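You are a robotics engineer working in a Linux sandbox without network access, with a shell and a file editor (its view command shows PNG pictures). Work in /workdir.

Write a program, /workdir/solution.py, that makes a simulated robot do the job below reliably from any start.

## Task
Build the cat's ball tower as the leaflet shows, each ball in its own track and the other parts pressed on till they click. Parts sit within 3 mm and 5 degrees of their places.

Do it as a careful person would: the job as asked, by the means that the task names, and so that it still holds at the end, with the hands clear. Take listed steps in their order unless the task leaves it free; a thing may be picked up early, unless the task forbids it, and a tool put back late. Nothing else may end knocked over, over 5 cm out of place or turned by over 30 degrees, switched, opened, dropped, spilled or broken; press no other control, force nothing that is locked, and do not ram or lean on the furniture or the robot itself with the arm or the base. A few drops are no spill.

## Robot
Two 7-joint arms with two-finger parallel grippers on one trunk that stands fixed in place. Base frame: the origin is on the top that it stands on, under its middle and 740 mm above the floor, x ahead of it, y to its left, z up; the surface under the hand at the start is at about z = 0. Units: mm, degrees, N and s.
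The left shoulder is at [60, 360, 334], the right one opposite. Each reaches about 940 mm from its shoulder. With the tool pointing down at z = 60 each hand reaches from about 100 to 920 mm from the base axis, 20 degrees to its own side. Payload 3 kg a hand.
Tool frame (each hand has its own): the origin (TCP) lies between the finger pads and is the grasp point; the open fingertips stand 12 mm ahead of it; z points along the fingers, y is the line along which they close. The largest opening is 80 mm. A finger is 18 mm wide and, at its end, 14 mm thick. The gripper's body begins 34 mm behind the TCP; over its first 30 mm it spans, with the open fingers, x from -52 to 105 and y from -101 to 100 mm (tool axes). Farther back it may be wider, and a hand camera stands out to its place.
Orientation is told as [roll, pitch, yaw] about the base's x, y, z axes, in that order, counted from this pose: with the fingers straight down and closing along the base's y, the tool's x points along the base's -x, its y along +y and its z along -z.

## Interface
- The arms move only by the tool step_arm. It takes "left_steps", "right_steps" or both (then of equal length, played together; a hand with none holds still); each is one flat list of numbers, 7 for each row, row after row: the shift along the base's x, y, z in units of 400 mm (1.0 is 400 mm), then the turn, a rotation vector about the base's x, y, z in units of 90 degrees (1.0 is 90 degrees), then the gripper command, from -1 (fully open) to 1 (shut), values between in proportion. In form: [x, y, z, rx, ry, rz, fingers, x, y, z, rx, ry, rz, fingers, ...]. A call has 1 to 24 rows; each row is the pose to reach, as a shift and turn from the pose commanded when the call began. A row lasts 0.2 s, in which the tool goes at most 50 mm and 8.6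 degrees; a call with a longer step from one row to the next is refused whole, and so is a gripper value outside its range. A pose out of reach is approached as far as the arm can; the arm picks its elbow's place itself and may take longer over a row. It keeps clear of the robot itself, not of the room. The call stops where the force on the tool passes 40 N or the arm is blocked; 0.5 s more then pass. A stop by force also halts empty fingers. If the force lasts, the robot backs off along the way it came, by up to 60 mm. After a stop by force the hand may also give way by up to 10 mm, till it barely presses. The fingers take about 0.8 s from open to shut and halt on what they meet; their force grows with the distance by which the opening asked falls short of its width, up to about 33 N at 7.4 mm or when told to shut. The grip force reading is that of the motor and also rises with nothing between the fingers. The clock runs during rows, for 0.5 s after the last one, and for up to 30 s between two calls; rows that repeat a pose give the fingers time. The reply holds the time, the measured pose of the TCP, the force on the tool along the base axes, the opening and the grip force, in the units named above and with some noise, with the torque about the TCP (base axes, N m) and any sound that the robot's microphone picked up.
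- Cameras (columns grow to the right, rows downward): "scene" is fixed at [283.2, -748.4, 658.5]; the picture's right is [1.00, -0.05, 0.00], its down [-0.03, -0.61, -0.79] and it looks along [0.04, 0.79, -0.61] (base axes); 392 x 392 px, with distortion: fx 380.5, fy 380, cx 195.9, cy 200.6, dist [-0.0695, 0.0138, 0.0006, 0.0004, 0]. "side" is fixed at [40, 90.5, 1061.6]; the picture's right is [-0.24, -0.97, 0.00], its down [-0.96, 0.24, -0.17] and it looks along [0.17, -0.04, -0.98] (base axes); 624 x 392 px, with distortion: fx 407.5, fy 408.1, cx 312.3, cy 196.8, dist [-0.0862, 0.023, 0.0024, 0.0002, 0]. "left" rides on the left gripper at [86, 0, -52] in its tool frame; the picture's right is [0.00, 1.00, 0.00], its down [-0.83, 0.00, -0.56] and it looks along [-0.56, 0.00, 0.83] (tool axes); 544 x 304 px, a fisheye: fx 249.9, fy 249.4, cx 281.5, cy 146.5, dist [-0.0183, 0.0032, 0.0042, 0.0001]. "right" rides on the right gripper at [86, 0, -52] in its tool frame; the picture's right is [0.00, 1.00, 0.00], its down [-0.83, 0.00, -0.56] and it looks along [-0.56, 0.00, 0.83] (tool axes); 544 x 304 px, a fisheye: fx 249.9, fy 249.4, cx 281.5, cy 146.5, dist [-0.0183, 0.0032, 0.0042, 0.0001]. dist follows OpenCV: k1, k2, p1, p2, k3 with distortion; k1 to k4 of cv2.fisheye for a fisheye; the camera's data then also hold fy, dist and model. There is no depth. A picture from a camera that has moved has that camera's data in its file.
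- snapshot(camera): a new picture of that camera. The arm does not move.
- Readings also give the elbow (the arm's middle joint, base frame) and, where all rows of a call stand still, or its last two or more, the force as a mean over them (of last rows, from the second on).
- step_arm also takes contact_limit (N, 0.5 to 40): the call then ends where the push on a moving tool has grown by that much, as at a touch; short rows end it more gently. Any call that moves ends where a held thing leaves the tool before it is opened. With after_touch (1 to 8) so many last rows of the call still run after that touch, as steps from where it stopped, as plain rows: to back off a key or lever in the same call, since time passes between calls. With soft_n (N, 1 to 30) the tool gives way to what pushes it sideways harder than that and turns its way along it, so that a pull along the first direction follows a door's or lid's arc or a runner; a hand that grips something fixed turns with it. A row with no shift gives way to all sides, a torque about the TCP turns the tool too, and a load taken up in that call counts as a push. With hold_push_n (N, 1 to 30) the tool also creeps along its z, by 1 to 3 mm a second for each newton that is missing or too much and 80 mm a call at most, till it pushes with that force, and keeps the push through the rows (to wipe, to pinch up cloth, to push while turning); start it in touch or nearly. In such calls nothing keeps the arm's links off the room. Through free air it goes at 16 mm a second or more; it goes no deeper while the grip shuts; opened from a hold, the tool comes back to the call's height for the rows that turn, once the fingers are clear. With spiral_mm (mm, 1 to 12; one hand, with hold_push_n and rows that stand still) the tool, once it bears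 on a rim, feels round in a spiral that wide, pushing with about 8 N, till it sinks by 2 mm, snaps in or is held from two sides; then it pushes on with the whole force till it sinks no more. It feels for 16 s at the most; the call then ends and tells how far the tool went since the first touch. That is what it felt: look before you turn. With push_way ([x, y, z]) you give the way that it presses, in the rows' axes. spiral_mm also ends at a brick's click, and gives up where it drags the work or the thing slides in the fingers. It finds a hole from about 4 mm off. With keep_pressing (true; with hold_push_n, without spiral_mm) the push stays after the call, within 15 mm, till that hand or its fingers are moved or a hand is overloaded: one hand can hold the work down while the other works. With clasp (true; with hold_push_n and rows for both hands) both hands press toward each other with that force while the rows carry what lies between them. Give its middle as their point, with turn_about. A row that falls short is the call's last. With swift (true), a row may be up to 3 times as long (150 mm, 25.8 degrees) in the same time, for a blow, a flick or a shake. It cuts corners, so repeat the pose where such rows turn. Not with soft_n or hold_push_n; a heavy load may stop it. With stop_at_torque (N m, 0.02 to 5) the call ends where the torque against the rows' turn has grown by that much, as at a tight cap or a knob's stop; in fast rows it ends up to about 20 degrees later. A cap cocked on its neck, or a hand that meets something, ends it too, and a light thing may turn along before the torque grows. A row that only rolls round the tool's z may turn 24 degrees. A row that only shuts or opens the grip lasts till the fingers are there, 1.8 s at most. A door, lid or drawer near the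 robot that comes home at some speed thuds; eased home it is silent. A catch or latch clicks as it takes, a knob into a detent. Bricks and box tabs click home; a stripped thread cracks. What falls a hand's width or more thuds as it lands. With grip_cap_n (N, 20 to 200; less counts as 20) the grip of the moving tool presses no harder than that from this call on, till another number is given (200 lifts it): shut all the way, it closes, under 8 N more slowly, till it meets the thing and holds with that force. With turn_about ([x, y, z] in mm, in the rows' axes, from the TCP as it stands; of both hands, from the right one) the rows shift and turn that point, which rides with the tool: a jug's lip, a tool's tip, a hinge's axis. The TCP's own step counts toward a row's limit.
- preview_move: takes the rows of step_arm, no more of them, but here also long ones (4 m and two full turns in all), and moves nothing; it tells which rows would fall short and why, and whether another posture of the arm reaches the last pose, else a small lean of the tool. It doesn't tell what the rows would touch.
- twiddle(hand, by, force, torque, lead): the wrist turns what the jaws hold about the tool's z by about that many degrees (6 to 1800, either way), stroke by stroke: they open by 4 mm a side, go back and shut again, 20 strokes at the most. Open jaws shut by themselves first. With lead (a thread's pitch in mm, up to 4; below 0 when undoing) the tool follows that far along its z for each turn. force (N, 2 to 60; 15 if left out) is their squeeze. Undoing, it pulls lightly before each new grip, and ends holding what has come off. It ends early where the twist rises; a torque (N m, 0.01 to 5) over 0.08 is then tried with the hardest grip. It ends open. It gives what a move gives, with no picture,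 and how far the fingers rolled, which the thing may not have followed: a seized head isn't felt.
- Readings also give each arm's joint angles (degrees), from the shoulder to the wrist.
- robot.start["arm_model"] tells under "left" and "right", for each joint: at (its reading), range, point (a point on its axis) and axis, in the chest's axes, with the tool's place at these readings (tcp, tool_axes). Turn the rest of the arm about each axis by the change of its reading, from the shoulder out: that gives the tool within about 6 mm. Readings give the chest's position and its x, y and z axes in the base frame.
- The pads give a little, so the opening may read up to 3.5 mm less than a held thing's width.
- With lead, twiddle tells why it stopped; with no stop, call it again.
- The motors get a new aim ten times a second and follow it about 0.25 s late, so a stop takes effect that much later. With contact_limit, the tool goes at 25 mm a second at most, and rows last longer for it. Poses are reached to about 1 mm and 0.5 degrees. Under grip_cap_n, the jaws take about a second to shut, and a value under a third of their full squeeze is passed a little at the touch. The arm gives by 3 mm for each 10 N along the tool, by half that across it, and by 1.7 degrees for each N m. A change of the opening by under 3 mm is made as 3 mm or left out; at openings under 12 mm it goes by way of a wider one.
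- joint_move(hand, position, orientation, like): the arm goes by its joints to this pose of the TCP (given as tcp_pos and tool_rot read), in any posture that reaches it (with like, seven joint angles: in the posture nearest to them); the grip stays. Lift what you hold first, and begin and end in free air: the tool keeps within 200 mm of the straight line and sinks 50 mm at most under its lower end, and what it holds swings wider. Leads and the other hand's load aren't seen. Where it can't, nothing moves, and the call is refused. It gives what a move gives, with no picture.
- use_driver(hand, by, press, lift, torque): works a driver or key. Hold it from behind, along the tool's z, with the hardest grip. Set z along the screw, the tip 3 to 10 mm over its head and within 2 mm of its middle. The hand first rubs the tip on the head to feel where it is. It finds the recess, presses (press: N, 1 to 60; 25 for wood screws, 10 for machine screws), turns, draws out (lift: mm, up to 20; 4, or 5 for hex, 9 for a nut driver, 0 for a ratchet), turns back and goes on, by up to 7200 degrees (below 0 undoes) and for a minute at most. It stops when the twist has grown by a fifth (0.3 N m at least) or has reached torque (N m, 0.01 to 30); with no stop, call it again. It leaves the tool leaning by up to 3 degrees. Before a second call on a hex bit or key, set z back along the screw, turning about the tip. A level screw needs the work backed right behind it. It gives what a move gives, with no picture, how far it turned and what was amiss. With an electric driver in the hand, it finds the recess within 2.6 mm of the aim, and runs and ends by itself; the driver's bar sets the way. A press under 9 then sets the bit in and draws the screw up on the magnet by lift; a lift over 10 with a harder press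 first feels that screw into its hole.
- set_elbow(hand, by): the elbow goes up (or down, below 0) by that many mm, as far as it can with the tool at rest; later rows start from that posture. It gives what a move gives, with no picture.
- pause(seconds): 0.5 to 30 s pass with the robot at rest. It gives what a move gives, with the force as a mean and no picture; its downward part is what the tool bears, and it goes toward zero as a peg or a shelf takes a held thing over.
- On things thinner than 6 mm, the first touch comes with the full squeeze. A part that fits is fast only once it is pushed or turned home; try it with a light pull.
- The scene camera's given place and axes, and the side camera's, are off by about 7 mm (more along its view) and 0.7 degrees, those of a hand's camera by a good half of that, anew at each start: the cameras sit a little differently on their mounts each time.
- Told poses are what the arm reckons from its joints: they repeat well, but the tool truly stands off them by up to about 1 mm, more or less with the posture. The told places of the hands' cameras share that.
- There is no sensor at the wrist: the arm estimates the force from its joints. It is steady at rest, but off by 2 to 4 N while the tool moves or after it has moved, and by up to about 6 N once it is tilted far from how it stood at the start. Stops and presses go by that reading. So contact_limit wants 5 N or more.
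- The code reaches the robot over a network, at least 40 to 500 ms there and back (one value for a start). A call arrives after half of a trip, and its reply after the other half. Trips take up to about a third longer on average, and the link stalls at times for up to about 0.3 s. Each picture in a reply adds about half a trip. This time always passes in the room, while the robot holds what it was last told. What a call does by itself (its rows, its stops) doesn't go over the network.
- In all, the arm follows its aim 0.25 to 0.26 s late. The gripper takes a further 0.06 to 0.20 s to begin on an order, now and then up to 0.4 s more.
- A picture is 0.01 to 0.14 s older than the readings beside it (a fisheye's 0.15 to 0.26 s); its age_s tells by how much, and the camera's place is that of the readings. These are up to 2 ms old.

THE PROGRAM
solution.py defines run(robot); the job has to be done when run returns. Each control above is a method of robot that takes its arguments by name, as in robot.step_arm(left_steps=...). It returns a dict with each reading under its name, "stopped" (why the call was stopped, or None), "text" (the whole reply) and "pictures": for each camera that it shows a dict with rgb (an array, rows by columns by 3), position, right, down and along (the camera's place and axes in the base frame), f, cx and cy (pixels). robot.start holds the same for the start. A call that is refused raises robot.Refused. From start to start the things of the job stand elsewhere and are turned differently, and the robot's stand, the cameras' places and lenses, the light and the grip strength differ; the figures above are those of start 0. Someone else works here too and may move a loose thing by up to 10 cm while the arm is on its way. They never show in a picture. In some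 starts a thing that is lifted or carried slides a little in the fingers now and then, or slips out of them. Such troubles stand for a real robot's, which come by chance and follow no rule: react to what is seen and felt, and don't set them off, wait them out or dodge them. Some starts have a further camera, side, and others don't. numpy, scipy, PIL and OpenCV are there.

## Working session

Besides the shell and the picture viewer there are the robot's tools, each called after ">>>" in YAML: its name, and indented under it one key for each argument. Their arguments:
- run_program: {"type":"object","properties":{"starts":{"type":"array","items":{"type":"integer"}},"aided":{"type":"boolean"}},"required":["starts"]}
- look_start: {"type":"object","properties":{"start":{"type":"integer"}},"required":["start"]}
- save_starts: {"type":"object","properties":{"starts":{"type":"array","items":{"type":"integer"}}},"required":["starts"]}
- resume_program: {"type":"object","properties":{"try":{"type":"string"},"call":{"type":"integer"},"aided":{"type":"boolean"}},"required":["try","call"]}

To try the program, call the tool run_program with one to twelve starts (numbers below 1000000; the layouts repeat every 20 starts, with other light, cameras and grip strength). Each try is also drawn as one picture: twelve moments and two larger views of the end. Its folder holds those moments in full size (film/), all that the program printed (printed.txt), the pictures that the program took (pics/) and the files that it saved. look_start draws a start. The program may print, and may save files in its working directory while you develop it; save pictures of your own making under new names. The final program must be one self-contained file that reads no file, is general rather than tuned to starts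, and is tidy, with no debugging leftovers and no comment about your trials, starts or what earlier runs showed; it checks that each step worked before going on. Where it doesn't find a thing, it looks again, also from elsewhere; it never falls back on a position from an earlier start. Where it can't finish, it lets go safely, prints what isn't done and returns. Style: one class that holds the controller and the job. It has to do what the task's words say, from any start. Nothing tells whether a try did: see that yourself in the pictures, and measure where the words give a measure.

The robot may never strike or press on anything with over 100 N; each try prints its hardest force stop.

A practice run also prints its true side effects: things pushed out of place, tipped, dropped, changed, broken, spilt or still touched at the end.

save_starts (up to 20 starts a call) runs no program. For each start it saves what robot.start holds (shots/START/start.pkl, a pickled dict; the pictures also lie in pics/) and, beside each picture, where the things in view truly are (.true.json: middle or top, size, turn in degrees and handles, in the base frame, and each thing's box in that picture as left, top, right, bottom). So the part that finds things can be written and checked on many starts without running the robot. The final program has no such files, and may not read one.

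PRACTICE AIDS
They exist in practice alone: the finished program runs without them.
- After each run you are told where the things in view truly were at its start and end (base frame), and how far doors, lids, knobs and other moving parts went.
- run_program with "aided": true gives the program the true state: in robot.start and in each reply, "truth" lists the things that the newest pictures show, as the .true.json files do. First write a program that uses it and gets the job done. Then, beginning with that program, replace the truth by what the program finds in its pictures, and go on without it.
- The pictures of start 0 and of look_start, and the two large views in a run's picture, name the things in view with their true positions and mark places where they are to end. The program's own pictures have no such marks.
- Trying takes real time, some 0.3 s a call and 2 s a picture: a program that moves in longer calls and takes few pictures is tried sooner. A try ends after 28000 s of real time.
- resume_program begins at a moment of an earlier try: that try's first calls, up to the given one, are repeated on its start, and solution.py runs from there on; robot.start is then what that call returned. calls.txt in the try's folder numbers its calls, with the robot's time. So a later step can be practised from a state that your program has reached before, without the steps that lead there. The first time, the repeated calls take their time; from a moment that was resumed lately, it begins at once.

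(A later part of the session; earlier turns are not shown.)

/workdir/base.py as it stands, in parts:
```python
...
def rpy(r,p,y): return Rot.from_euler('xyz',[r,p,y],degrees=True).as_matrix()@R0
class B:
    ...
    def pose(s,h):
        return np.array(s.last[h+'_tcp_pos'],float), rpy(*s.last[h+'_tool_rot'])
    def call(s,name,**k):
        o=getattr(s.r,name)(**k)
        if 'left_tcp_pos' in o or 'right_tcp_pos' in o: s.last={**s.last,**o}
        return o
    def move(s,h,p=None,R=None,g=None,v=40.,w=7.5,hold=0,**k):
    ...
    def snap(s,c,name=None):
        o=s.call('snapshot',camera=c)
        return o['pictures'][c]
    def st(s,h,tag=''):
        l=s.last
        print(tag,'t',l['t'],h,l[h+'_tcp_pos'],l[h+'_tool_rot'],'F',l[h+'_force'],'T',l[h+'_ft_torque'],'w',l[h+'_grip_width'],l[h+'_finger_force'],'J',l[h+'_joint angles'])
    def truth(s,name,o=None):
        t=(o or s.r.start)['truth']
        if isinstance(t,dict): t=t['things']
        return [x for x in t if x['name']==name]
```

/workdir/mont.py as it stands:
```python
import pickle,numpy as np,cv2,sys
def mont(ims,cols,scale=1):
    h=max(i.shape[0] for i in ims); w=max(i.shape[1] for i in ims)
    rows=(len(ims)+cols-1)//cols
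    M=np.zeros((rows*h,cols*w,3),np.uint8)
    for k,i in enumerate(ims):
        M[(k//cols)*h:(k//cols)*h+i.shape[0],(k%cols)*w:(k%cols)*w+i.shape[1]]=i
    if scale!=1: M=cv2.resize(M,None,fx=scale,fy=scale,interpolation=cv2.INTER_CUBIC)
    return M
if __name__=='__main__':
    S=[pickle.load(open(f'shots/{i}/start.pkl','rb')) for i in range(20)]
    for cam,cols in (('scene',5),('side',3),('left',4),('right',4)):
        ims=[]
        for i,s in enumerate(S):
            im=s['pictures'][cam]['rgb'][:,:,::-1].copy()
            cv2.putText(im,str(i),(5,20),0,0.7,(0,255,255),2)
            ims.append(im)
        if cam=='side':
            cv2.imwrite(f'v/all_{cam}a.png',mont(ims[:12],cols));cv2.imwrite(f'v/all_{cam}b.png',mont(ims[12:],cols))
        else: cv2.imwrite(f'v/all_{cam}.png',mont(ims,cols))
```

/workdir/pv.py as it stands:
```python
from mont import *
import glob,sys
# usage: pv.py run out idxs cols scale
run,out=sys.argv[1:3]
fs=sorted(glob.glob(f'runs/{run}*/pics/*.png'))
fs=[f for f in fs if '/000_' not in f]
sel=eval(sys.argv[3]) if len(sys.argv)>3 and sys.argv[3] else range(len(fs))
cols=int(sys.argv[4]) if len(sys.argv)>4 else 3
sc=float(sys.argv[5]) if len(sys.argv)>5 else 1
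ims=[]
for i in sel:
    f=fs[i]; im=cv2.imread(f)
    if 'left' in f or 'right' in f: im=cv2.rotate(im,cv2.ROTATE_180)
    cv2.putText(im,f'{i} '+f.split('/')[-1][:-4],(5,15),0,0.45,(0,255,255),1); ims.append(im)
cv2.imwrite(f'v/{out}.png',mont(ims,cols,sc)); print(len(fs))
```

View /workdir/v/a.png

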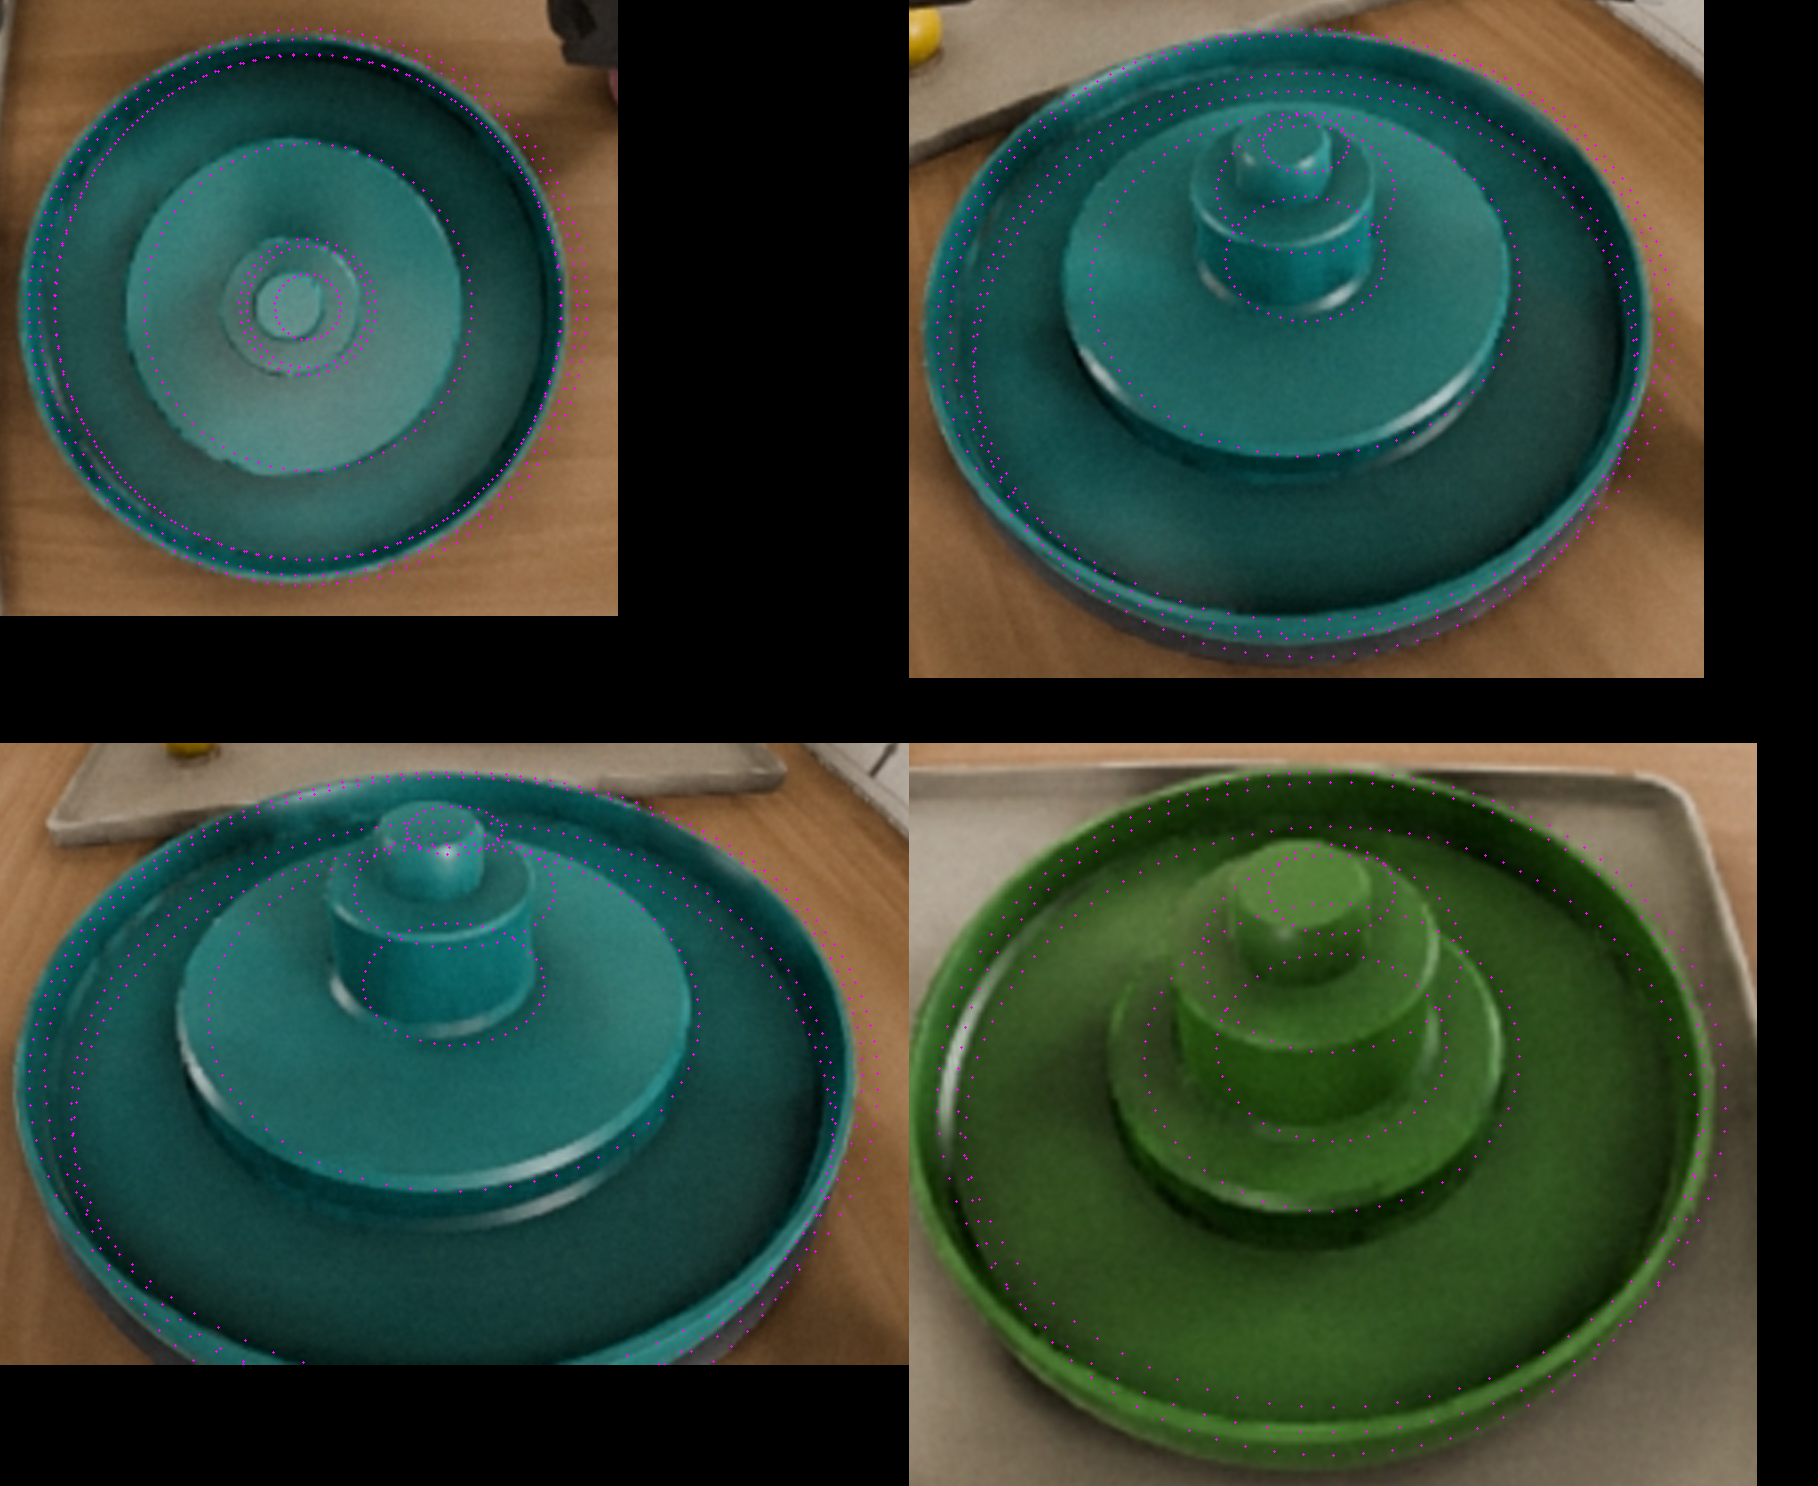

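```bash
cd /workdir; cat >> base.py <<'E'
    def rel(s,h,rows,g=None,**k):
        if g is not None: s.grip[h]=g
        out=[]
        for d in rows: out+=[d[0]/400,d[1]/400,d[2]/400,0,0,0,s.grip[h]]
        o=s.call('step_arm',**{h+'_steps':[float(x) for x in out]},**k)
        s.extra(o)
        return o
    def extra(s,o):
        ex=[l for l in o['text'].split('\n') if not l.startswith(('left_','right_','chest','t:','left joints','right joints'))]
        if ex: print('   >>',ex)
    def goto(s,h,p,R=None,**k):
        s.move(h,p,R,**k); s.move(h,p,R)
    def tr(s,name,cam='scene'):
        o=s.call('snapshot',camera=cam)
        for t in s.truth(name,o): print('   truth',t['name'],t['centre'],'tilt',t['tilt'],t['foot_top_z'])
        return s.truth(name,o)
def G(w): return 1-w/40.
E
cat > exp3.py <<'E'
def run(robot):
    b=B(robot)
    T=lambda n:np.array(b.truth(n)[0]['centre'])
    b.move('right',[450,-330,350]); b.move('left',[450,300,350])
    base=T('cat tower base')
    h='left'
    ball=np.array(b.truth('track ball')[0]['centre'])
    R=rpy(0,20,0)
    b.move(h,ball+[0,0,80],R,g=G(60)); b.st(h); b.snap(h)
    b.goto(h,ball+[0,0,3],R); b.st(h); b.snap(h)
    b.rel(h,[[0,0,0]]*2,g=1); b.st(h,'closed')
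    b.move(h,ball+[0,0,100]); b.st(h); b.snap(h)
    R=rpy(0,0,-60); u=R[:,0]
    p=base+81*u; p[2]=100
    b.move(h,p,R); b.snap(h)
    p[2]=45; b.goto(h,p,R); b.st(h)
    b.rel(h,[[0,0,-2*i] for i in range(1,14)],contact_limit=6); b.st(h,'touch'); b.tr('track ball')
    b.rel(h,[[0,0,2]]*1); b.rel(h,[[0,0,0]]*2,g=G(42)); b.st(h)
    b.rel(h,[[0,0,30],[0,0,60],[0,0,100]]); b.snap(h); b.tr('track ball')
    c=T('middle ball track'); R=rpy(0,0,-20)
    b.move(h,[c[0],c[1],130],R,g=-1); b.snap(h)
    b.goto(h,[c[0],c[1],36],R); b.st(h); b.snap(h)
    b.rel(h,[[0,0,0]]*2,g=1); b.st(h,'closed');b.snap(h)
    b.move(h,[c[0],c[1],130]); b.st(h); b.snap(h); b.tr('middle ball track')
    R=rpy(0,0,-50)
    b.move(h,[base[0],base[1],130],R); b.snap(h)
    b.goto(h,[base[0],base[1],108],R); b.st(h); b.tr('middle ball track')
    b.rel(h,[[0,0,-2*i] for i in range(1,16)],contact_limit=6); b.st(h,'touch'); b.tr('middle ball track')
    b.rel(h,[[0,0,0]]*10,hold_push_n=28); b.st(h,'push'); b.tr('middle ball track')
    b.rel(h,[[0,0,0]]*2,g=-1); b.st(h)
    b.rel(h,[[0,0,30],[0,0,60],[0,0,100]]); b.snap(h); b.tr('middle ball track')
    b.move(h,[400,300,300],rpy(0,0,0))
E
cat base.py exp3.py > solution.py
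```

```text
(no output)
```

>>> run_program:
  starts: [7]
  aided: true

```text
start 7: the program ran to its end; ended at 44 s after 45 calls; force stops 0; side effects: none; picture: runs/004_start7/film.png
truly, at the start (base frame, mm): cat tower base middle [370.0, 10.0, 34.0], turned -90.0 degrees; track ball middle [289.0, 280.0, 22.0], turned -91.0 degrees; track ball middle [287.0, 205.0, 22.0], turned -91.0 degrees; track ball middle [290.0, 355.0, 22.0], turned -91.0 degrees; middle ball track middle [444.0, 287.0, 32.0], turned -91.0 degrees; upper ball track middle [466.0, -361.0, 32.0], turned -92.0 degrees; tower roof middle [320.0, -269.0, 22.0], turned -92.0 degrees; spring stalk middle [301.0, -401.0, 58.0], turned -92.0 degrees; felt pompom middle [463.0, -137.0, 17.0], turned -146.0 degrees; first cat tower tray middle [393.0, 268.0, 6.0], turned -91.0 degrees; second cat tower tray middle [399.0, -319.0, 9.0], turned -92.0 degrees; cat tower leaflet middle [684.0, -27.0, 133.0], turned -90.0 degrees; blue t-shirt middle [399.0, 555.0, 39.0], its own corners (two of the hem, then the upper outer ends) [[403.0, 478.0, 7.0], [372.0, 561.0, 2.0], [499.0, 575.0, 1.0], [327.0, 499.0, 3.0]], the middle of its top edge [474.0, 616.0, 7.0], 15% lying open
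truly, at the end (base frame, mm): cat tower base middle [370.0, 11.0, 34.0], turned -90.0 degrees; track ball middle [330.0, 80.0, 33.0], turned -151.0 degrees; track ball middle [287.0, 205.0, 22.0], turned -91.0 degrees; track ball middle [290.0, 355.0, 22.0], turned -91.0 degrees; middle ball track middle [370.0, 11.0, 84.0], turned -121.0 degrees; upper ball track middle [466.0, -361.0, 32.0], turned -92.0 degrees; tower roof middle [320.0, -269.0, 22.0], turned -92.0 degrees; spring stalk middle [301.0, -401.0, 58.0], turned -92.0 degrees; felt pompom middle [463.0, -137.0, 17.0], turned -146.0 degrees; first cat tower tray middle [393.0, 268.0, 6.0], turned -91.0 degrees; second cat tower tray middle [399.0, -319.0, 9.0], turned -92.0 degrees; blue t-shirt middle [399.0, 555.0, 39.0], its own corners (two of the hem, then the upper outer ends) [[403.0, 478.0, 7.0], [372.0, 561.0, 2.0], [499.0, 575.0, 1.0], [327.0, 499.0, 3.0]], the middle of its top edge [474.0, 616.0, 7.0], 15% lying open
2.2 J [24.5, 15.8, 16.0, 155.3, -24.3, 10.7, 4.0]
   >> ["stopped in row 6 (left hand): the force on the tool changed by as much as was asked; the commanded pose now lies on the row's line, as far along as the tool got"]
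touch t 15.9 left [329.9, 79.8, 36.4] [0.0, 0.3, -59.9] F [-0.4, 1.0, 0.7] T [-0.03, 0.03, 0.15] w 30.4 31.9 J [26.5, 17.6, 13.6, 154.7, -26.4, 9.4, 5.7]
   truth track ball [330.0, 79.0, 33.0] tilt 19 [12.0, 54.0]
   truth track ball [287.0, 205.0, 22.0] tilt 0 [6.0, 38.0]
   truth track ball [290.0, 355.0, 22.0] tilt 0 [6.0, 38.0]
 t 17.9 left [329.7, 79.4, 38.3] [0.0, 0.3, -60.0] F [-0.9, 0.5, 1.2] T [-0.11, -0.02, 0.13] w 42.1 0.0 J [26.0, 17.2, 14.2, 154.8, -26.0, 9.7, 5.3]
   truth track ball [330.0, 80.0, 33.0] tilt 17 [13.0, 53.0]
   truth track ball [287.0, 205.0, 22.0] tilt 0 [6.0, 38.0]
   truth track ball [290.0, 355.0, 22.0] tilt 0 [6.0, 38.0]
 t 24.8 left [443.8, 286.6, 35.9] [0.1, 0.0, -19.9] F [-0.9, 0.4, 1.2] T [-0.07, -0.11, 0.07] w 80.0 0.2 J [0.5, 17.1, 6.8, 155.2, -15.1, 8.1, 2.1]
closed t 26.8 left [443.7, 286.5, 36.0] [0.1, 0.1, -20.2] F [-1.1, 1.4, -0.1] T [-0.21, -0.17, 0.07] w 43.7 31.9 J [0.5, 17.1, 6.9, 155.2, -15.2, 8.1, 1.9]
 t 28.0 left [443.6, 287.4, 130.9] [0.1, 0.1, -20.2] F [-0.3, 0.6, -1.3] T [0.04, 0.0, 0.03] w 44.1 32.3 J [-6.1, -2.6, 17.2, 158.1, 1.7, 24.5, -10.6]
   truth middle ball track [444.0, 287.0, 127.0] tilt 0 [99.0, 155.0]
 t 32.1 left [370.0, 10.2, 107.7] [-0.1, -0.1, -49.7] F [-0.9, 0.5, -0.3] T [0.04, -0.02, -0.03] w 44.1 32.1 J [15.9, 13.2, 30.3, 143.5, -15.2, 25.8, 9.5]
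   truth middle ball track [370.0, 10.0, 104.0] tilt 0 [75.0, 132.0]
   >> ["stopped in row 11 (left hand): the force on the tool changed by as much as was asked; the commanded pose now lies on the row's line, as far along as the tool got"]
touch t 35.1 left [370.2, 10.0, 89.2] [0.0, -0.1, -49.8] F [-1.9, 1.6, 0.7] T [-0.02, -0.15, 0.17] w 44.1 32.0 J [17.7, 16.4, 27.8, 143.0, -19.1, 23.5, 12.3]
   truth middle ball track [370.0, 10.0, 85.0] tilt 0 [57.0, 114.0]
   >> ['heard: snap']
push t 37.7 left [370.0, 10.3, 88.0] [0.1, -0.3, -49.8] F [-6.8, 10.0, 26.9] T [-0.17, 0.21, 0.16] w 44.1 32.3 J [18.0, 16.5, 27.4, 143.1, -19.6, 23.1, 12.8]
   truth middle ball track [370.0, 10.0, 84.0] tilt 0 [56.0, 112.0]
 t 40.5 left [369.8, 10.5, 87.9] [0.1, -0.2, -49.8] F [-0.5, 2.1, 0.6] T [-0.15, 0.04, 0.09] w 80.0 0.2 J [18.0, 16.5, 27.4, 143.1, -19.6, 23.2, 12.7]
   truth middle ball track [370.0, 11.0, 84.0] tilt 0 [56.0, 112.0]
```

```bash
cd /workdir; head -12 runs/004_start7/printed.txt; python3 pv.py 004 a "" 4 0.9
```

```text
 t 5.1 left [288.7, 280.3, 102.0] [0.4, 20.3, 0.2] F [-1.4, 0.1, 0.6] T [0.21, -0.23, 0.15] w 60.1 0.0 J [3.0, -11.2, 15.6, 170.9, 13.7, 40.2, 5.9]
 t 7.1 left [289.5, 280.2, 25.1] [0.0, 20.0, 0.0] F [-1.4, -0.1, 0.6] T [0.1, -0.13, -0.02] w 60.1 0.0 J [2.4, 10.2, 14.2, 168.5, 9.0, 20.9, 7.8]
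closed t 8.6 left [289.5, 280.1, 25.0] [0.0, 20.0, 0.0] F [-1.3, -0.1, 0.8] T [0.08, -0.14, -0.01] w 30.4 31.6 J [2.4, 10.2, 14.2, 168.5, 9.0, 20.9, 7.8]
 t 9.7 left [288.8, 280.4, 121.4] [0.0, 20.0, 0.0] F [-1.2, 0.1, -1.0] T [0.1, -0.39, 0.1] w 30.4 32.0 J [2.9, -16.4, 15.8, 171.2, 14.6, 44.8, 5.0]
 t 14.0 left [329.6, 79.5, 45.3] [0.0, 0.2, -59.9] F [0.2, 1.1, 0.8] T [0.01, -0.03, 0.31] w 30.4 32.2 J [24.5, 15.8, 16.0, 155.3, -24.3, 10.7, 4.0]
   >> ["stopped in row 6 (left hand): the force on the tool changed by as much as was asked; the commanded pose now lies on the row's line, as far along as the tool got"]
touch t 15.9 left [329.9, 79.8, 36.4] [0.0, 0.3, -59.9] F [-0.4, 1.0, 0.7] T [-0.03, 0.03, 0.15] w 30.4 31.9 J [26.5, 17.6, 13.6, 154.7, -26.4, 9.4, 5.7]
   truth track ball [330.0, 79.0, 33.0] tilt 19 [12.0, 54.0]
   truth track ball [287.0, 205.0, 22.0] tilt 0 [6.0, 38.0]
   truth track ball [290.0, 355.0, 22.0] tilt 0 [6.0, 38.0]
 t 17.9 left [329.7, 79.4, 38.3] [0.0, 0.3, -60.0] F [-0.9, 0.5, 1.2] T [-0.11, -0.02, 0.13] w 42.1 0.0 J [26.0, 17.2, 14.2, 154.8, -26.0, 9.7, 5.3]
   truth track ball [330.0, 80.0, 33.0] tilt 17 [13.0, 53.0]
18
```

View /workdir/v/a.png

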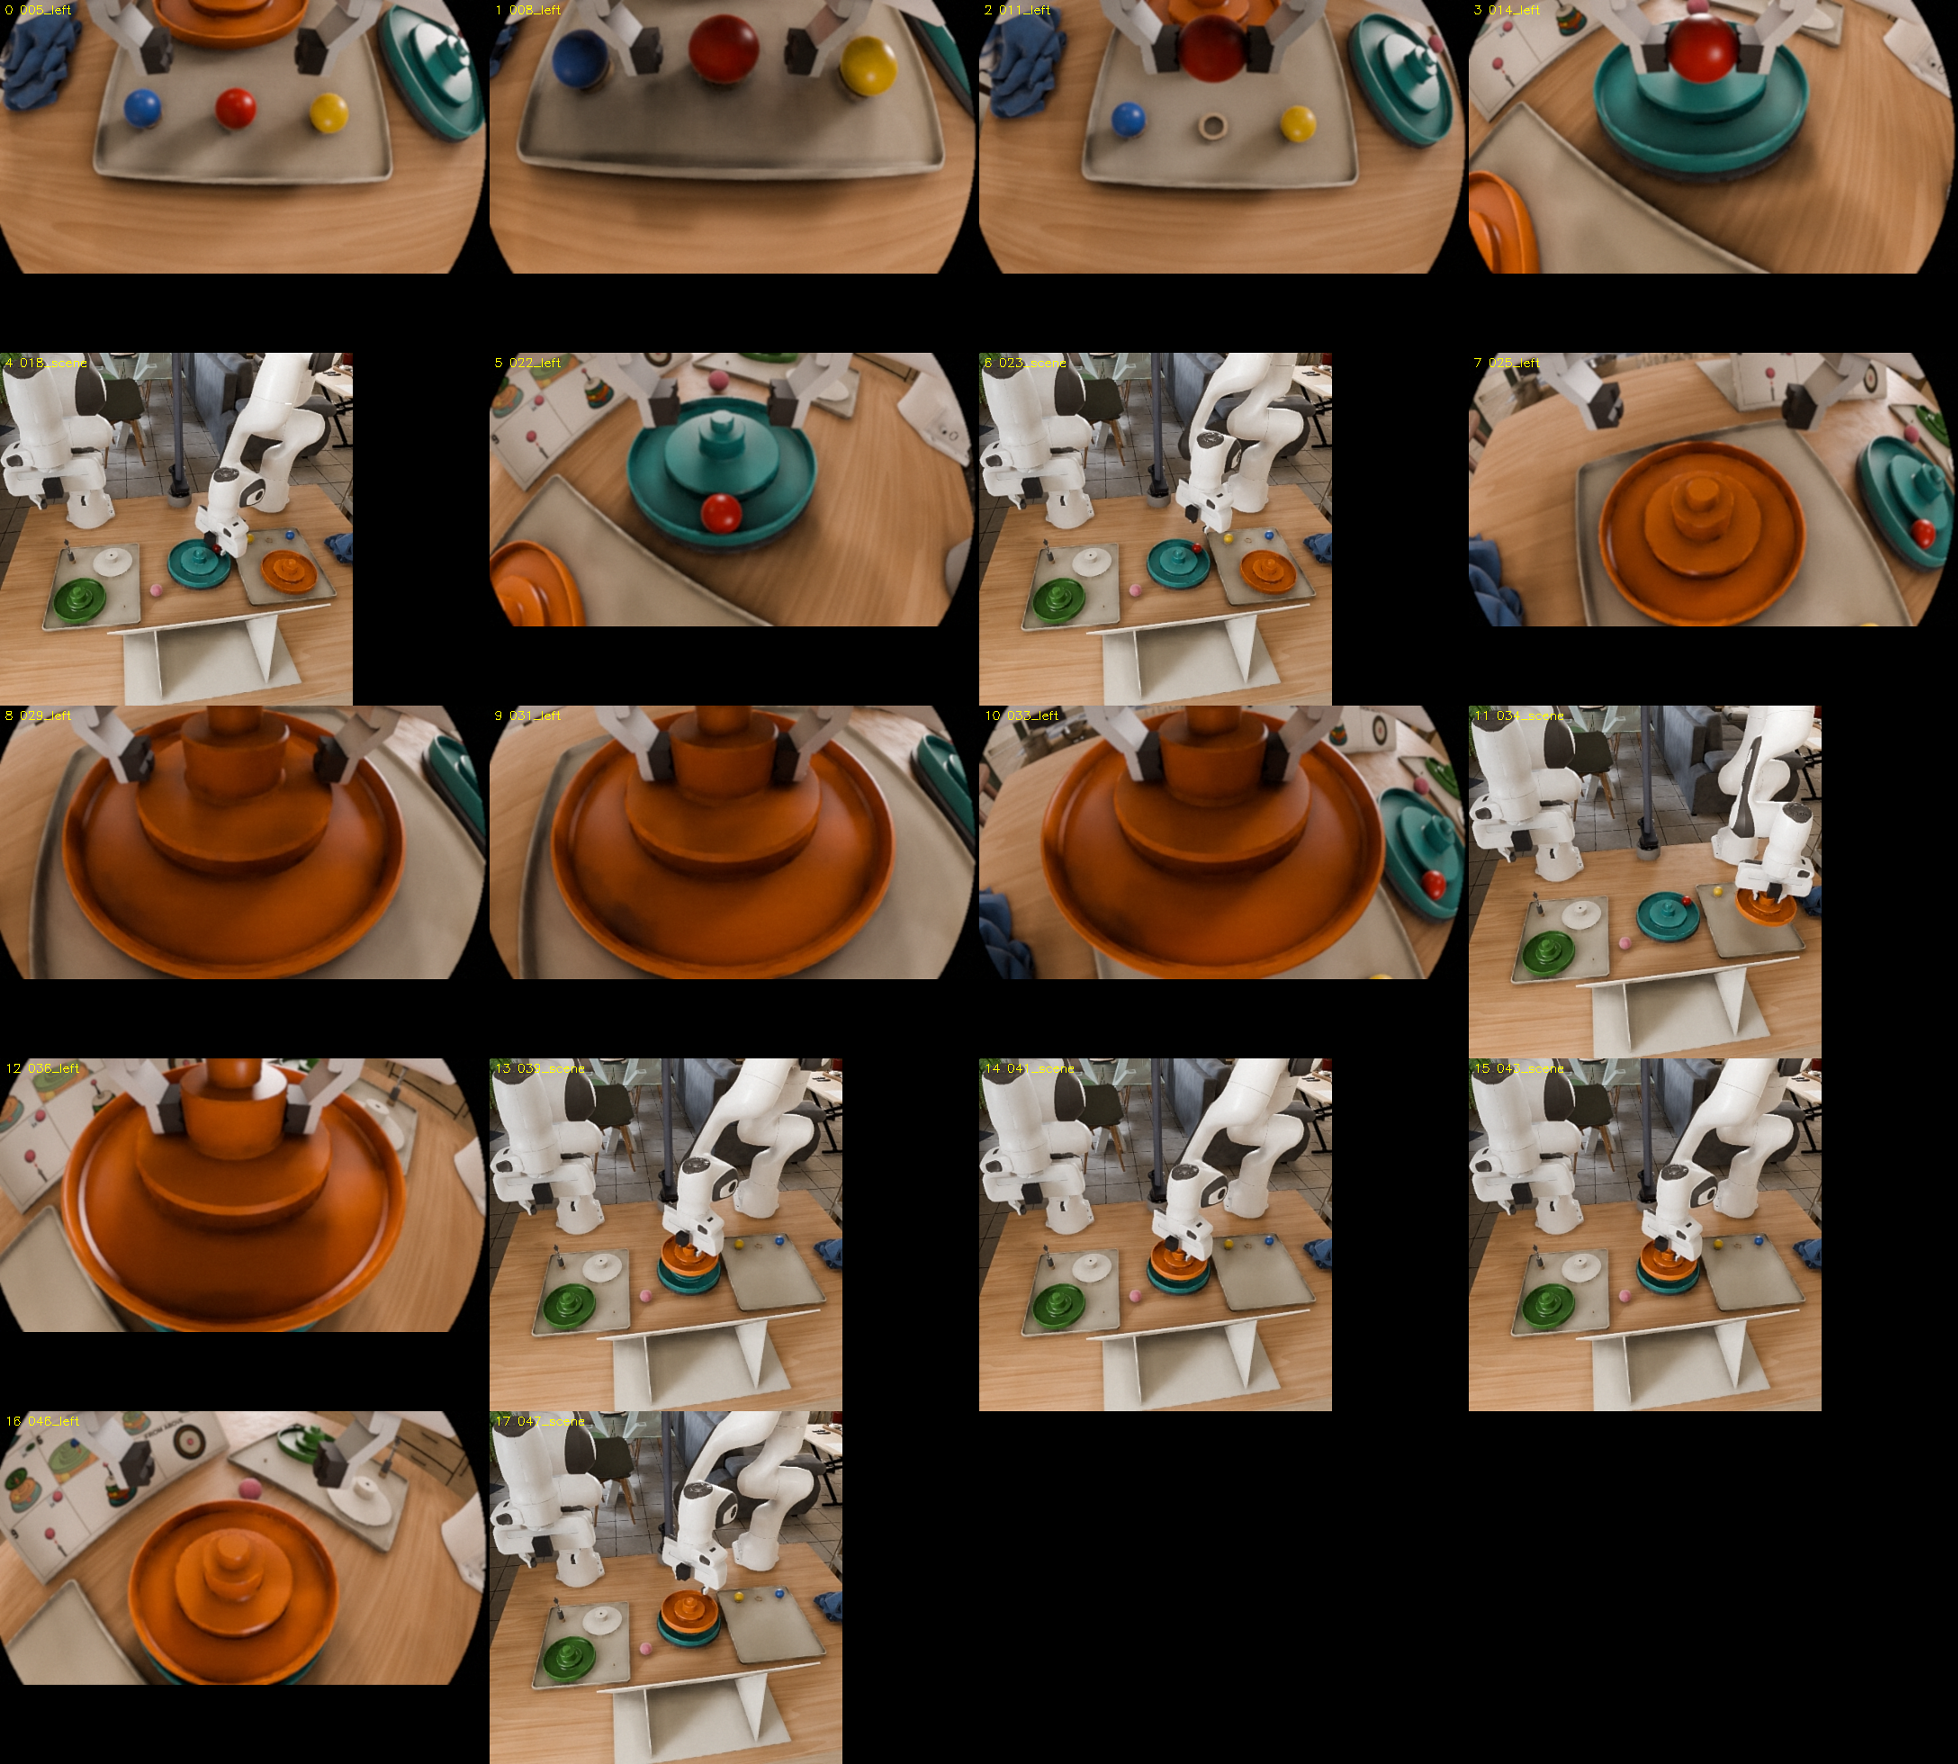

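```bash
cd /workdir; cat >> base.py <<'E'
def prev(b,h,path):
    p0,Ra=b.pose(h); rows=[]
    for p,R in path:
        rows+=list((np.array(p,float)-p0)/400)+list(Rot.from_matrix(R@Ra.T).as_rotvec(degrees=True)/90)+[b.grip[h]]
    o=b.r.preview_move(**{h+'_steps':[float(x) for x in rows]})
    return o
E
cat > exp4.py <<'E'
def run(robot):
    b=B(robot)
    b.move('right',[420,-360,300]); b.move('left',[420,360,300])
    first=True
    for name,h,p in (('stalk top','right',[198,-392,100]),('stalk body','right',[198,-392,36]),('roof','right',[212,-291,32]),('ball','left',[193,397,25])):
        sh=np.array([60,360 if h=='left' else -360]); d=np.array(p[:2])-sh; az=np.degrees(np.arctan2(d[1],d[0]))
        for dy in (0,40,-40):
          for pitch in (10,20,30,40,50,60):
            R=rpy(0,pitch,az+dy)
            o=prev(b,h,[([350,sh[1],220],R),(np.array(p)+[0,0,70],R),(p,R)])
            if first: print(o); first=False
            print(name,dy,pitch,o['text'][:150].replace('\n',' | '))
E
cat base.py exp4.py > solution.py
```

```text
(no output)
```

>>> run_program:
  starts: [4]

```text
start 4: the program ran to its end; ended at 11 s after 74 calls; force stops 0; side effects: none; picture: runs/005_start4/film.png
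truly, at the start (base frame, mm): cat tower base middle [273.0, 0.0, 34.0], turned 163.0 degrees; track ball middle [198.0, 308.0, 22.0], turned -92.0 degrees; track ball middle [196.0, 233.0, 22.0], turned -92.0 degrees; track ball middle [200.0, 383.0, 22.0], turned -92.0 degrees; middle ball track middle [353.0, 313.0, 32.0], turned -92.0 degrees; upper ball track middle [363.0, -352.0, 32.0], turned -92.0 degrees; tower roof middle [218.0, -260.0, 22.0], turned -92.0 degrees; spring stalk middle [198.0, -392.0, 58.0], turned -92.0 degrees; felt pompom middle [452.0, 45.0, 17.0], turned -175.0 degrees; cat tower leaflet middle [592.0, 21.0, 133.0], turned -90.0 degrees; first cat tower tray middle [303.0, 295.0, 6.0], turned -92.0 degrees; blue t-shirt middle [299.0, 556.0, 39.0], its own corners (two of the hem, then the upper outer ends) [[303.0, 478.0, 7.0], [272.0, 561.0, 2.0], [398.0, 575.0, 1.0], [227.0, 499.0, 3.0]], the middle of its top edge [374.0, 616.0, 7.0], 15% lying open
truly, at the end (base frame, mm): cat tower base middle [273.0, 0.0, 34.0], turned 163.0 degrees; track ball middle [198.0, 308.0, 22.0], turned -92.0 degrees; track ball middle [196.0, 233.0, 22.0], turned -92.0 degrees; track ball middle [200.0, 383.0, 22.0], turned -92.0 degrees; middle ball track middle [353.0, 313.0, 32.0], turned -92.0 degrees; upper ball track middle [363.0, -352.0, 32.0], turned -92.0 degrees; tower roof middle [218.0, -260.0, 22.0], turned -92.0 degrees; spring stalk middle [198.0, -392.0, 58.0], turned -92.0 degrees; felt pompom middle [452.0, 45.0, 17.0], turned -175.0 degrees; second cat tower tray middle [296.0, -310.0, 9.0], turned -92.0 degrees; first cat tower tray middle [303.0, 295.0, 6.0], turned -92.0 degrees; blue t-shirt middle [299.0, 556.0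, 39.0], its own corners (two of the hem, then the upper outer ends) [[303.0, 478.0, 7.0], [272.0, 561.0, 2.0], [398.0, 575.0, 1.0], [227.0, 499.0, 3.0]], the middle of its top edge [374.0, 616.0, 7.0], 15% lying open; cat tower leaflet middle [592.0, 21.0, 133.0], turned -90.0 degrees
d meet the robot's body; short by 58.0 mm and 0.0 degrees; another posture of the arm reache
roof -40 30 every row is in reach
roof -40 40 every row is in reach
roof -40 50 every row is in reach
roof -40 60 every row is in reach
ball 0 10 left hand would fall short: row 2, 3 (row 2: the arm would meet the robot's body; short by 124.0 mm and 0.0 degrees; no clear posture reaches the last
ball 0 20 left hand would fall short: row 2, 3 (row 2: the arm would meet the robot's body; short by 82.0 mm and 0.0 degrees; no clear posture reaches the last 
ball 0 30 left hand would fall short: row 2, 3 (row 2: the arm would meet the robot's body; short by 12.0 mm and 0.0 degrees; no clear posture reaches the last 
ball 0 40 left hand would fall short: row 3 (row 3: the arm would meet the robot's body; short by 29.0 mm and 0.0 degrees; no clear posture reaches the last pos
ball 0 50 every row is in reach
ball 0 60 every row is in reach
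ball 40 10 left hand would fall short: row 2, 3 (row 2: the arm would meet the robot's body; short by 134.0 mm and 0.0 degrees; no clear posture reaches the last
ball 40 20 left hand would fall short: row 2, 3 (row 2: joint 2, 4 at its end (1 is at the shoulder); short by 79.0 mm and 0.0 degrees; no clear posture reaches 
ball 40 30 left hand would fall short: row 2, 3 (row 2: joint 2, 4 at its end (1 is at the shoulder); short by 26.0 mm and 0.0 degrees; no clear posture reaches 
ball 40 40 every row is in reach
ball 40 50 every row is in reach
ball 40 60 every row is in reach
ball -40 10 left hand would fall short: row 2, 3 (row 2: the arm would meet the robot's body; short by 125.0 mm and 0.0 degrees; no clear posture reaches the last
ball -40 20 left hand would fall short: row 2, 3 (row 2: the arm would meet the robot's body; short by 88.0 mm and 0.0 degrees; no clear posture reaches the last 
ball -40 30 left hand would fall short: row 2, 3 (row 2: the arm would meet the robot's body; short by 48.0 mm and 0.0 degrees; no clear posture reaches the last 
ball -40 40 left hand would fall short: row 2, 3 (row 2: the arm would meet the robot's body; short by 10.0 mm and 0.0 degrees; another posture of the arm reaches
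ball -40 50 left hand would fall short: row 2, 3 (row 2: the arm would meet the robot's body; short by 6.0 mm and 0.0 degrees; another posture of the arm reaches 
ball -40 60 left hand would fall short: row 2, 3 (row 2: the arm would meet the robot's body; short by 6.0 mm and 0.0 degrees; another posture of the arm reaches
```

```bash
cd /workdir; head -1 runs/005_start4/printed.txt; tail -n +2 runs/005_start4/printed.txt | head -54 | sed 's/right hand would fall short//; s/the arm would meet the robot.s body/BODY/; s/at its end (1 is at the shoulder)//; s/ degrees//'| cut -c1-110
```

```text
{'stopped': None, 'text': "right hand would fall short: row 2, 3 (row 2: the arm would meet the robot's body; short by 81.0 mm and 0.0 degrees; no clear posture reaches the last pose from here; it does with the tool turned by [-8.0, 13.0, 2.0] degrees about the base axes)", 'right hand would fall short': "row 2, 3 (row 2: the arm would meet the robot's body; short by 81.0 mm and 0.0 degrees; no clear posture reaches the last pose from here; it does with the tool turned by [-8.0, 13.0, 2.0] degrees about the base axes)", 'pictures': {}}
stalk top 0 10 : row 2, 3 (row 2: BODY; short by 81.0 mm and 0.0; no clear posture reaches the last
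stalk top 0 20 : row 2, 3 (row 2: BODY; short by 51.0 mm and 0.0; no clear posture reaches the last
stalk top 0 30 : row 2, 3 (row 2: BODY; short by 10.0 mm and 0.0; no clear posture reaches the last
stalk top 0 40 every row is in reach
stalk top 0 50 every row is in reach
stalk top 0 60 every row is in reach
stalk top 40 10 : row 2, 3 (row 2: BODY; short by 87.0 mm and 0.0; no clear posture reaches the last
stalk top 40 20 : row 2, 3 (row 2: BODY; short by 65.0 mm and 0.0; another posture of the arm reache
stalk top 40 30 : row 2, 3 (row 2: BODY; short by 40.0 mm and 0.0; no clear posture reaches the last
stalk top 40 40 : row 2, 3 (row 2: BODY; short by 14.0 mm and 0.0; no clear posture reaches the last
stalk top 40 50 : row 3 (row 3: BODY; short by 54.0 mm and 0.0; no clear posture reaches the last po
stalk top 40 60 : row 3 (row 3: BODY; short by 52.0 mm and 0.0; no clear posture reaches the last po
stalk top -40 10 : row 2, 3 (row 2: BODY; short by 101.0 mm and 0.0; another posture of the arm reach
stalk top -40 20 : row 2, 3 (row 2: joint 4 ; short by 51.0 mm and 0.0; another posture of the arm 
stalk top -40 30 : row 2, 3 (row 2: BODY; short by 29.0 mm and 0.0; no clear posture reaches the last
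stalk top -40 40 every row is in reach
stalk top -40 50 every row is in reach
stalk top -40 60 every row is in reach
stalk body 0 10 : row 2, 3 (row 2: BODY; short by 113.0 mm and 0.0; no clear posture reaches the las
stalk body 0 20 : row 2, 3 (row 2: BODY; short by 72.0 mm and 0.0; no clear posture reaches the last
stalk body 0 30 : row 2, 3 (row 2: BODY; short by 12.0 mm and 0.0; no clear posture reaches the last
stalk body 0 40 every row is in reach
stalk body 0 50 every row is in reach
stalk body 0 60 every row is in reach
stalk body 40 10 : row 2, 3 (row 2: BODY; short by 116.0 mm and 0.0; no clear posture reaches the las
stalk body 40 20 : row 2, 3 (row 2: BODY; short by 80.0 mm and 0.0; no clear posture reaches the last
stalk body 40 30 : row 2, 3 (row 2: BODY; short by 42.0 mm and 0.0; no clear posture reaches the last
stalk body 40 40 : row 2, 3 (row 2: joint 4 ; short by 21.0 mm and 0.0; no clear posture reaches th
stalk body 40 50 : row 2, 3 (row 2: BODY; short by 3.0 mm and 0.0; no clear posture reaches the last 
stalk body 40 60 : row 2, 3 (row 2: BODY; short by 3.0 mm and 0.0; no clear posture reaches the last 
stalk body -40 10 : row 2, 3 (row 2: BODY; short by 128.0 mm and 0.0; no clear posture reaches the las
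stalk body -40 20 : row 2, 3 (row 2: joint 2, 4 ; short by 69.0 mm and 0.0; no clear posture reaches
stalk body -40 30 : row 2, 3 (row 2: joint 2, 4 ; short by 19.0 mm and 0.0; no clear posture reaches
stalk body -40 40 every row is in reach
stalk body -40 50 every row is in reach
stalk body -40 60 every row is in reach
roof 0 10 : row 2, 3 (row 2: BODY; short by 108.0 mm and 0.0; no clear posture reaches the las
roof 0 20 : row 2, 3 (row 2: BODY; short by 59.0 mm and 0.0; no clear posture reaches the last
roof 0 30 every row is in reach
roof 0 40 every row is in reach
roof 0 50 every row is in reach
roof 0 60 every row is in reach
roof 40 10 : row 2, 3 (row 2: BODY; short by 124.0 mm and 0.0; another posture of the arm reach
roof 40 20 : row 2, 3 (row 2: joint 2, 4 ; short by 68.0 mm and 0.0; another posture of the a
roof 40 30 every row is in reach
roof 40 40 every row is in reach
roof 40 50 every row is in reach
roof 40 60 every row is in reach
roof -40 10 : row 2, 3 (row 2: BODY; short by 106.0 mm and 0.0; no clear posture reaches the las
roof -40 20 : row 2, 3 (row 2: BODY; short by 58.0 mm and 0.0; another posture of the arm reache
roof -40 30 every row is in reach
roof -40 40 every row is in reach
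roof -40 50 every row is in reach
roof -40 60 every row is in reach
```

```bash
cd /workdir; cat > exp5.py <<'E'
def run(robot):
    b=B(robot)
    base=np.array([370,10.6,0]); 
    b.move('left',[420,330,300],rpy(0,0,0))
    def ball(p0,r,z):
        h='left'; p0=np.array(p0,float)
        R=rpy(0,25,0)
        b.move(h,p0+[0,0,100],R,g=G(56)); b.goto(h,p0+[0,0,4],R)
        b.rel(h,[[0,0,0]]*2,g=1); b.st(h,'closed')
        b.move(h,p0+[0,0,170])
        R=rpy(0,0,-60); p=base+r*R[:,0]; p[2]=z+70
        b.move(h,p,R); p[2]=z+15; b.goto(h,p,R)
        b.rel(h,[[0,0,-2*i] for i in range(1,14)],contact_limit=6); b.st(h,'touch')
        b.rel(h,[[0,0,1]]*1); b.rel(h,[[0,0,0]]*2,g=G(38)); b.st(h)
        b.rel(h,[[0,0,30],[0,0,60],[0,0,100]]); b.tr('track ball',h)
        b.move(h,[420,330,300],rpy(0,0,0))
    def put(h,name,c,gz,R1,R2,z,w=80,dz=22):
        b.move(h,[c[0],c[1],gz+100],R1,g=G(w)); b.snap(h)
        b.goto(h,[c[0],c[1],gz],R1); b.st(h); 
        b.rel(h,[[0,0,0]]*2,g=1); b.st(h,'closed');b.snap(h)
        if 'stalk' in name:
            for d in ([0,2,0],[0,2,0],[0,-4,0]):
                b.rel(h,[d]*3); b.st(h,'side'); b.tr(name)
        b.move(h,[c[0],c[1],gz+40],v=10)
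        b.move(h,[c[0]+40,c[1],z+60]); b.st(h); b.tr(name,h)
        b.move(h,[base[0],base[1],z+60],R2); 
        b.goto(h,[base[0],base[1],z+dz],R2); b.st(h); b.tr(name,h)
        b.rel(h,[[0,0,-2*i] for i in range(1,20)],contact_limit=6); b.st(h,'touch'); b.tr(name)
        b.rel(h,[[0,0,0]]*10,hold_push_n=26,push_way=[0,0,-1]); b.st(h,'push'); b.tr(name)
        b.rel(h,[[0,0,0]]*2,g=G(w)); b.st(h)
        b.rel(h,[[0,0,30],[0,0,60],[0,0,80]]); b.tr(name,h)
        b.move(h,[400,-300,z+90],rpy(0,0,0))
    ball([287,205,22],68,82)
    put('right','upper ball track',[466,-361],36,rpy(0,0,0),rpy(0,0,50),132)
    ball([290,355,22],55,126)
    put('right','tower roof',[320,-269],32,rpy(0,30,20),rpy(0,30,90),172)
    put('right','spring stalk',[301,-401],97,rpy(0,40,0),rpy(0,40,90),256,w=50)
E
cat base.py exp5.py > solution.py; tail -3 runs/004_start7/calls.txt
```

```text
43 41.7 s snapshot
44 41.8 s snapshot
45 44.0 s step_arm
```

>>> resume_program:
  try: "004_start7"
  call: 45
  aided: true

```text
start 7: the program ran to its end; ended at 161 s after 98 calls; force stops 0; side effects: none; picture: runs/006_start7/film.png
truly, at the start (base frame, mm): cat tower base middle [370.0, 10.0, 34.0], turned -90.0 degrees; track ball middle [289.0, 280.0, 22.0], turned -91.0 degrees; track ball middle [287.0, 205.0, 22.0], turned -91.0 degrees; track ball middle [290.0, 355.0, 22.0], turned -91.0 degrees; middle ball track middle [444.0, 287.0, 32.0], turned -91.0 degrees; upper ball track middle [466.0, -361.0, 32.0], turned -92.0 degrees; tower roof middle [320.0, -269.0, 22.0], turned -92.0 degrees; spring stalk middle [301.0, -401.0, 58.0], turned -92.0 degrees; felt pompom middle [463.0, -137.0, 17.0], turned -146.0 degrees; first cat tower tray middle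 [393.0, 268.0, 6.0], turned -91.0 degrees; second cat tower tray middle [399.0, -319.0, 9.0], turned -92.0 degrees; cat tower leaflet middle [684.0, -27.0, 133.0], turned -90.0 degrees; blue t-shirt middle [399.0, 555.0, 39.0], its own corners (two of the hem, then the upper outer ends) [[403.0, 478.0, 7.0], [372.0, 561.0, 2.0], [499.0, 575.0, 1.0], [327.0, 499.0, 3.0]], the middle of its top edge [474.0, 616.0, 7.0], 15% lying open
truly, at the end (base frame, mm): cat tower base middle [369.0, 30.0, 34.0], turned -91.0 degrees; track ball middle [325.0, 98.0, 33.0], turned -128.0 degrees; track ball middle [334.0, 88.0, 77.0], turned -128.0 degrees; track ball middle [328.0, -28.0, 90.0], turned 111.0 degrees; middle ball track middle [369.0, 30.0, 84.0], turned -122.0 degrees; upper ball track middle [355.0, 4.0, 129.0], turned -44.0 degrees; tower roof middle [397.0, -162.0, 25.0], turned 50.0 degrees; spring stalk middle [380.0, -32.0, 100.0], turned 21.0 degrees; felt pompom middle [474.0, -143.0, 17.0], turned -132.0 degrees; first cat tower tray middle [393.0, 269.0, 6.0], turned -91.0 degrees; second cat tower tray middle [399.0, -319.0, 9.0], turned -92.0 degrees; blue t-shirt middle [399.0, 555.0, 39.0], its own corners (two of the hem, then the upper outer ends) [[403.0, 478.0, 7.0], [372.0, 561.0, 2.0], [499.0, 575.0, 1.0], [327.0, 499.0, 3.0]], the middle of its top edge [474.0, 616.0, 7.0], 15% lying open
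1.0] [0.7, 29.4, 90.3] F [-4.2, -2.8, 21.7] T [0.0, 0.02, 0.18] w 38.2 32.2 J [33.6, 15.4, 23.1, 119.8, -21.8, 73.4, -21.4]
   truth tower roof [371.0, 11.0, 178.0] tilt 3 [155.0, 201.0]
 t 127.1 right [371.3, 12.0, 191.0] [0.6, 29.4, 90.2] F [-0.2, 0.8, 0.9] T [-0.19, -0.13, 0.02] w 80.0 0.0 J [33.6, 15.4, 23.1, 119.9, -21.9, 73.3, -21.3]
   truth tower roof [397.0, -162.0, 25.0] tilt 148 [-33.0, 84.0]
 t 135.6 right [301.6, -400.8, 97.0] [0.0, 40.0, -0.2] F [-4.9, 0.6, 3.0] T [-0.09, -0.63, 0.04] w 49.9 0.1 J [1.2, 3.4, -7.9, 156.7, -4.4, 59.9, -3.0]
closed t 137.0 right [301.6, -400.7, 96.9] [0.0, 40.0, 0.3] F [-5.0, 1.9, 2.1] T [-0.2, -0.63, 0.08] w 12.5 32.3 J [1.3, 3.4, -7.8, 156.7, -4.7, 59.9, -3.2]
side t 138.2 right [301.1, -399.4, 97.1] [-0.3, 39.9, 0.1] F [-2.5, -2.5, 2.1] T [-0.05, -0.58, -0.15] w 12.5 32.3 J [1.4, 3.2, -7.7, 156.9, -4.7, 59.7, -2.8]
   truth spring stalk [301.0, -400.0, 58.0] tilt 1 [6.0, 109.0]
side t 139.5 right [301.0, -397.2, 97.3] [-0.5, 40.1, 0.0] F [-3.3, -2.8, 2.5] T [-0.18, -0.47, -0.1] w 12.5 31.7 J [1.6, 3.3, -7.5, 156.8, -4.5, 60.0, -2.5]
   truth spring stalk [301.0, -399.0, 58.0] tilt 2 [6.0, 110.0]
side t 140.7 right [301.0, -400.4, 97.4] [0.3, 40.0, 0.5] F [-1.7, 2.6, 3.2] T [0.01, -0.45, -0.07] w 12.5 31.9 J [1.2, 3.2, -7.8, 156.8, -4.5, 59.9, -3.4]
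   truth spring stalk [301.0, -401.0, 58.0] tilt 2 [6.0, 110.0]
 t 143.8 right [341.3, -400.8, 315.7] [0.0, 40.0, 0.3] F [-3.6, 0.1, 2.0] T [0.01, -0.51, -0.05] w 12.5 32.0 J [1.3, -18.6, -6.4, 139.8, -4.8, 98.7, -3.3]
   truth spring stalk [341.0, -401.0, 276.0] tilt 1 [225.0, 328.0]
 t 148.4 right [368.8, -2.7, 316.0] [-0.1, 40.2, 86.8] F [-3.4, -0.1, 0.6] T [-0.13, -0.36, 0.39] w 12.5 31.9 J [33.4, 10.6, 25.9, 108.0, -21.7, 99.4, -22.8]
   truth spring stalk [369.0, -3.0, 275.0] tilt 0 [224.0, 327.0]
touch t 152.8 right [369.1, -2.5, 278.1] [-0.1, 40.2, 86.8] F [-4.6, -0.1, 4.3] T [0.08, -0.46, 0.46] w 12.5 31.7 J [33.4, 13.0, 25.7, 110.7, -22.5, 95.0, -20.9]
   truth spring stalk [369.0, -3.0, 237.0] tilt 0 [186.0, 289.0]
push t 155.5 right [369.0, -2.8, 237.2] [-0.1, 40.2, 86.8] F [-2.1, -0.5, 4.3] T [0.06, -0.39, 0.39] w 12.5 32.2 J [33.5, 16.1, 25.3, 113.0, -23.7, 90.4, -18.6]
   truth spring stalk [369.0, -3.0, 196.0] tilt 0 [145.0, 248.0]
 t 156.9 right [368.9, -2.8, 237.0] [-0.1, 40.2, 86.8] F [-2.2, -0.5, 4.5] T [0.07, -0.39, 0.4] w 49.5 0.1 J [33.5, 16.1, 25.3, 113.0, -23.7, 90.4, -18.6]
   truth spring stalk [380.0, -32.0, 100.0] tilt 60 [66.0, 134.0]
```

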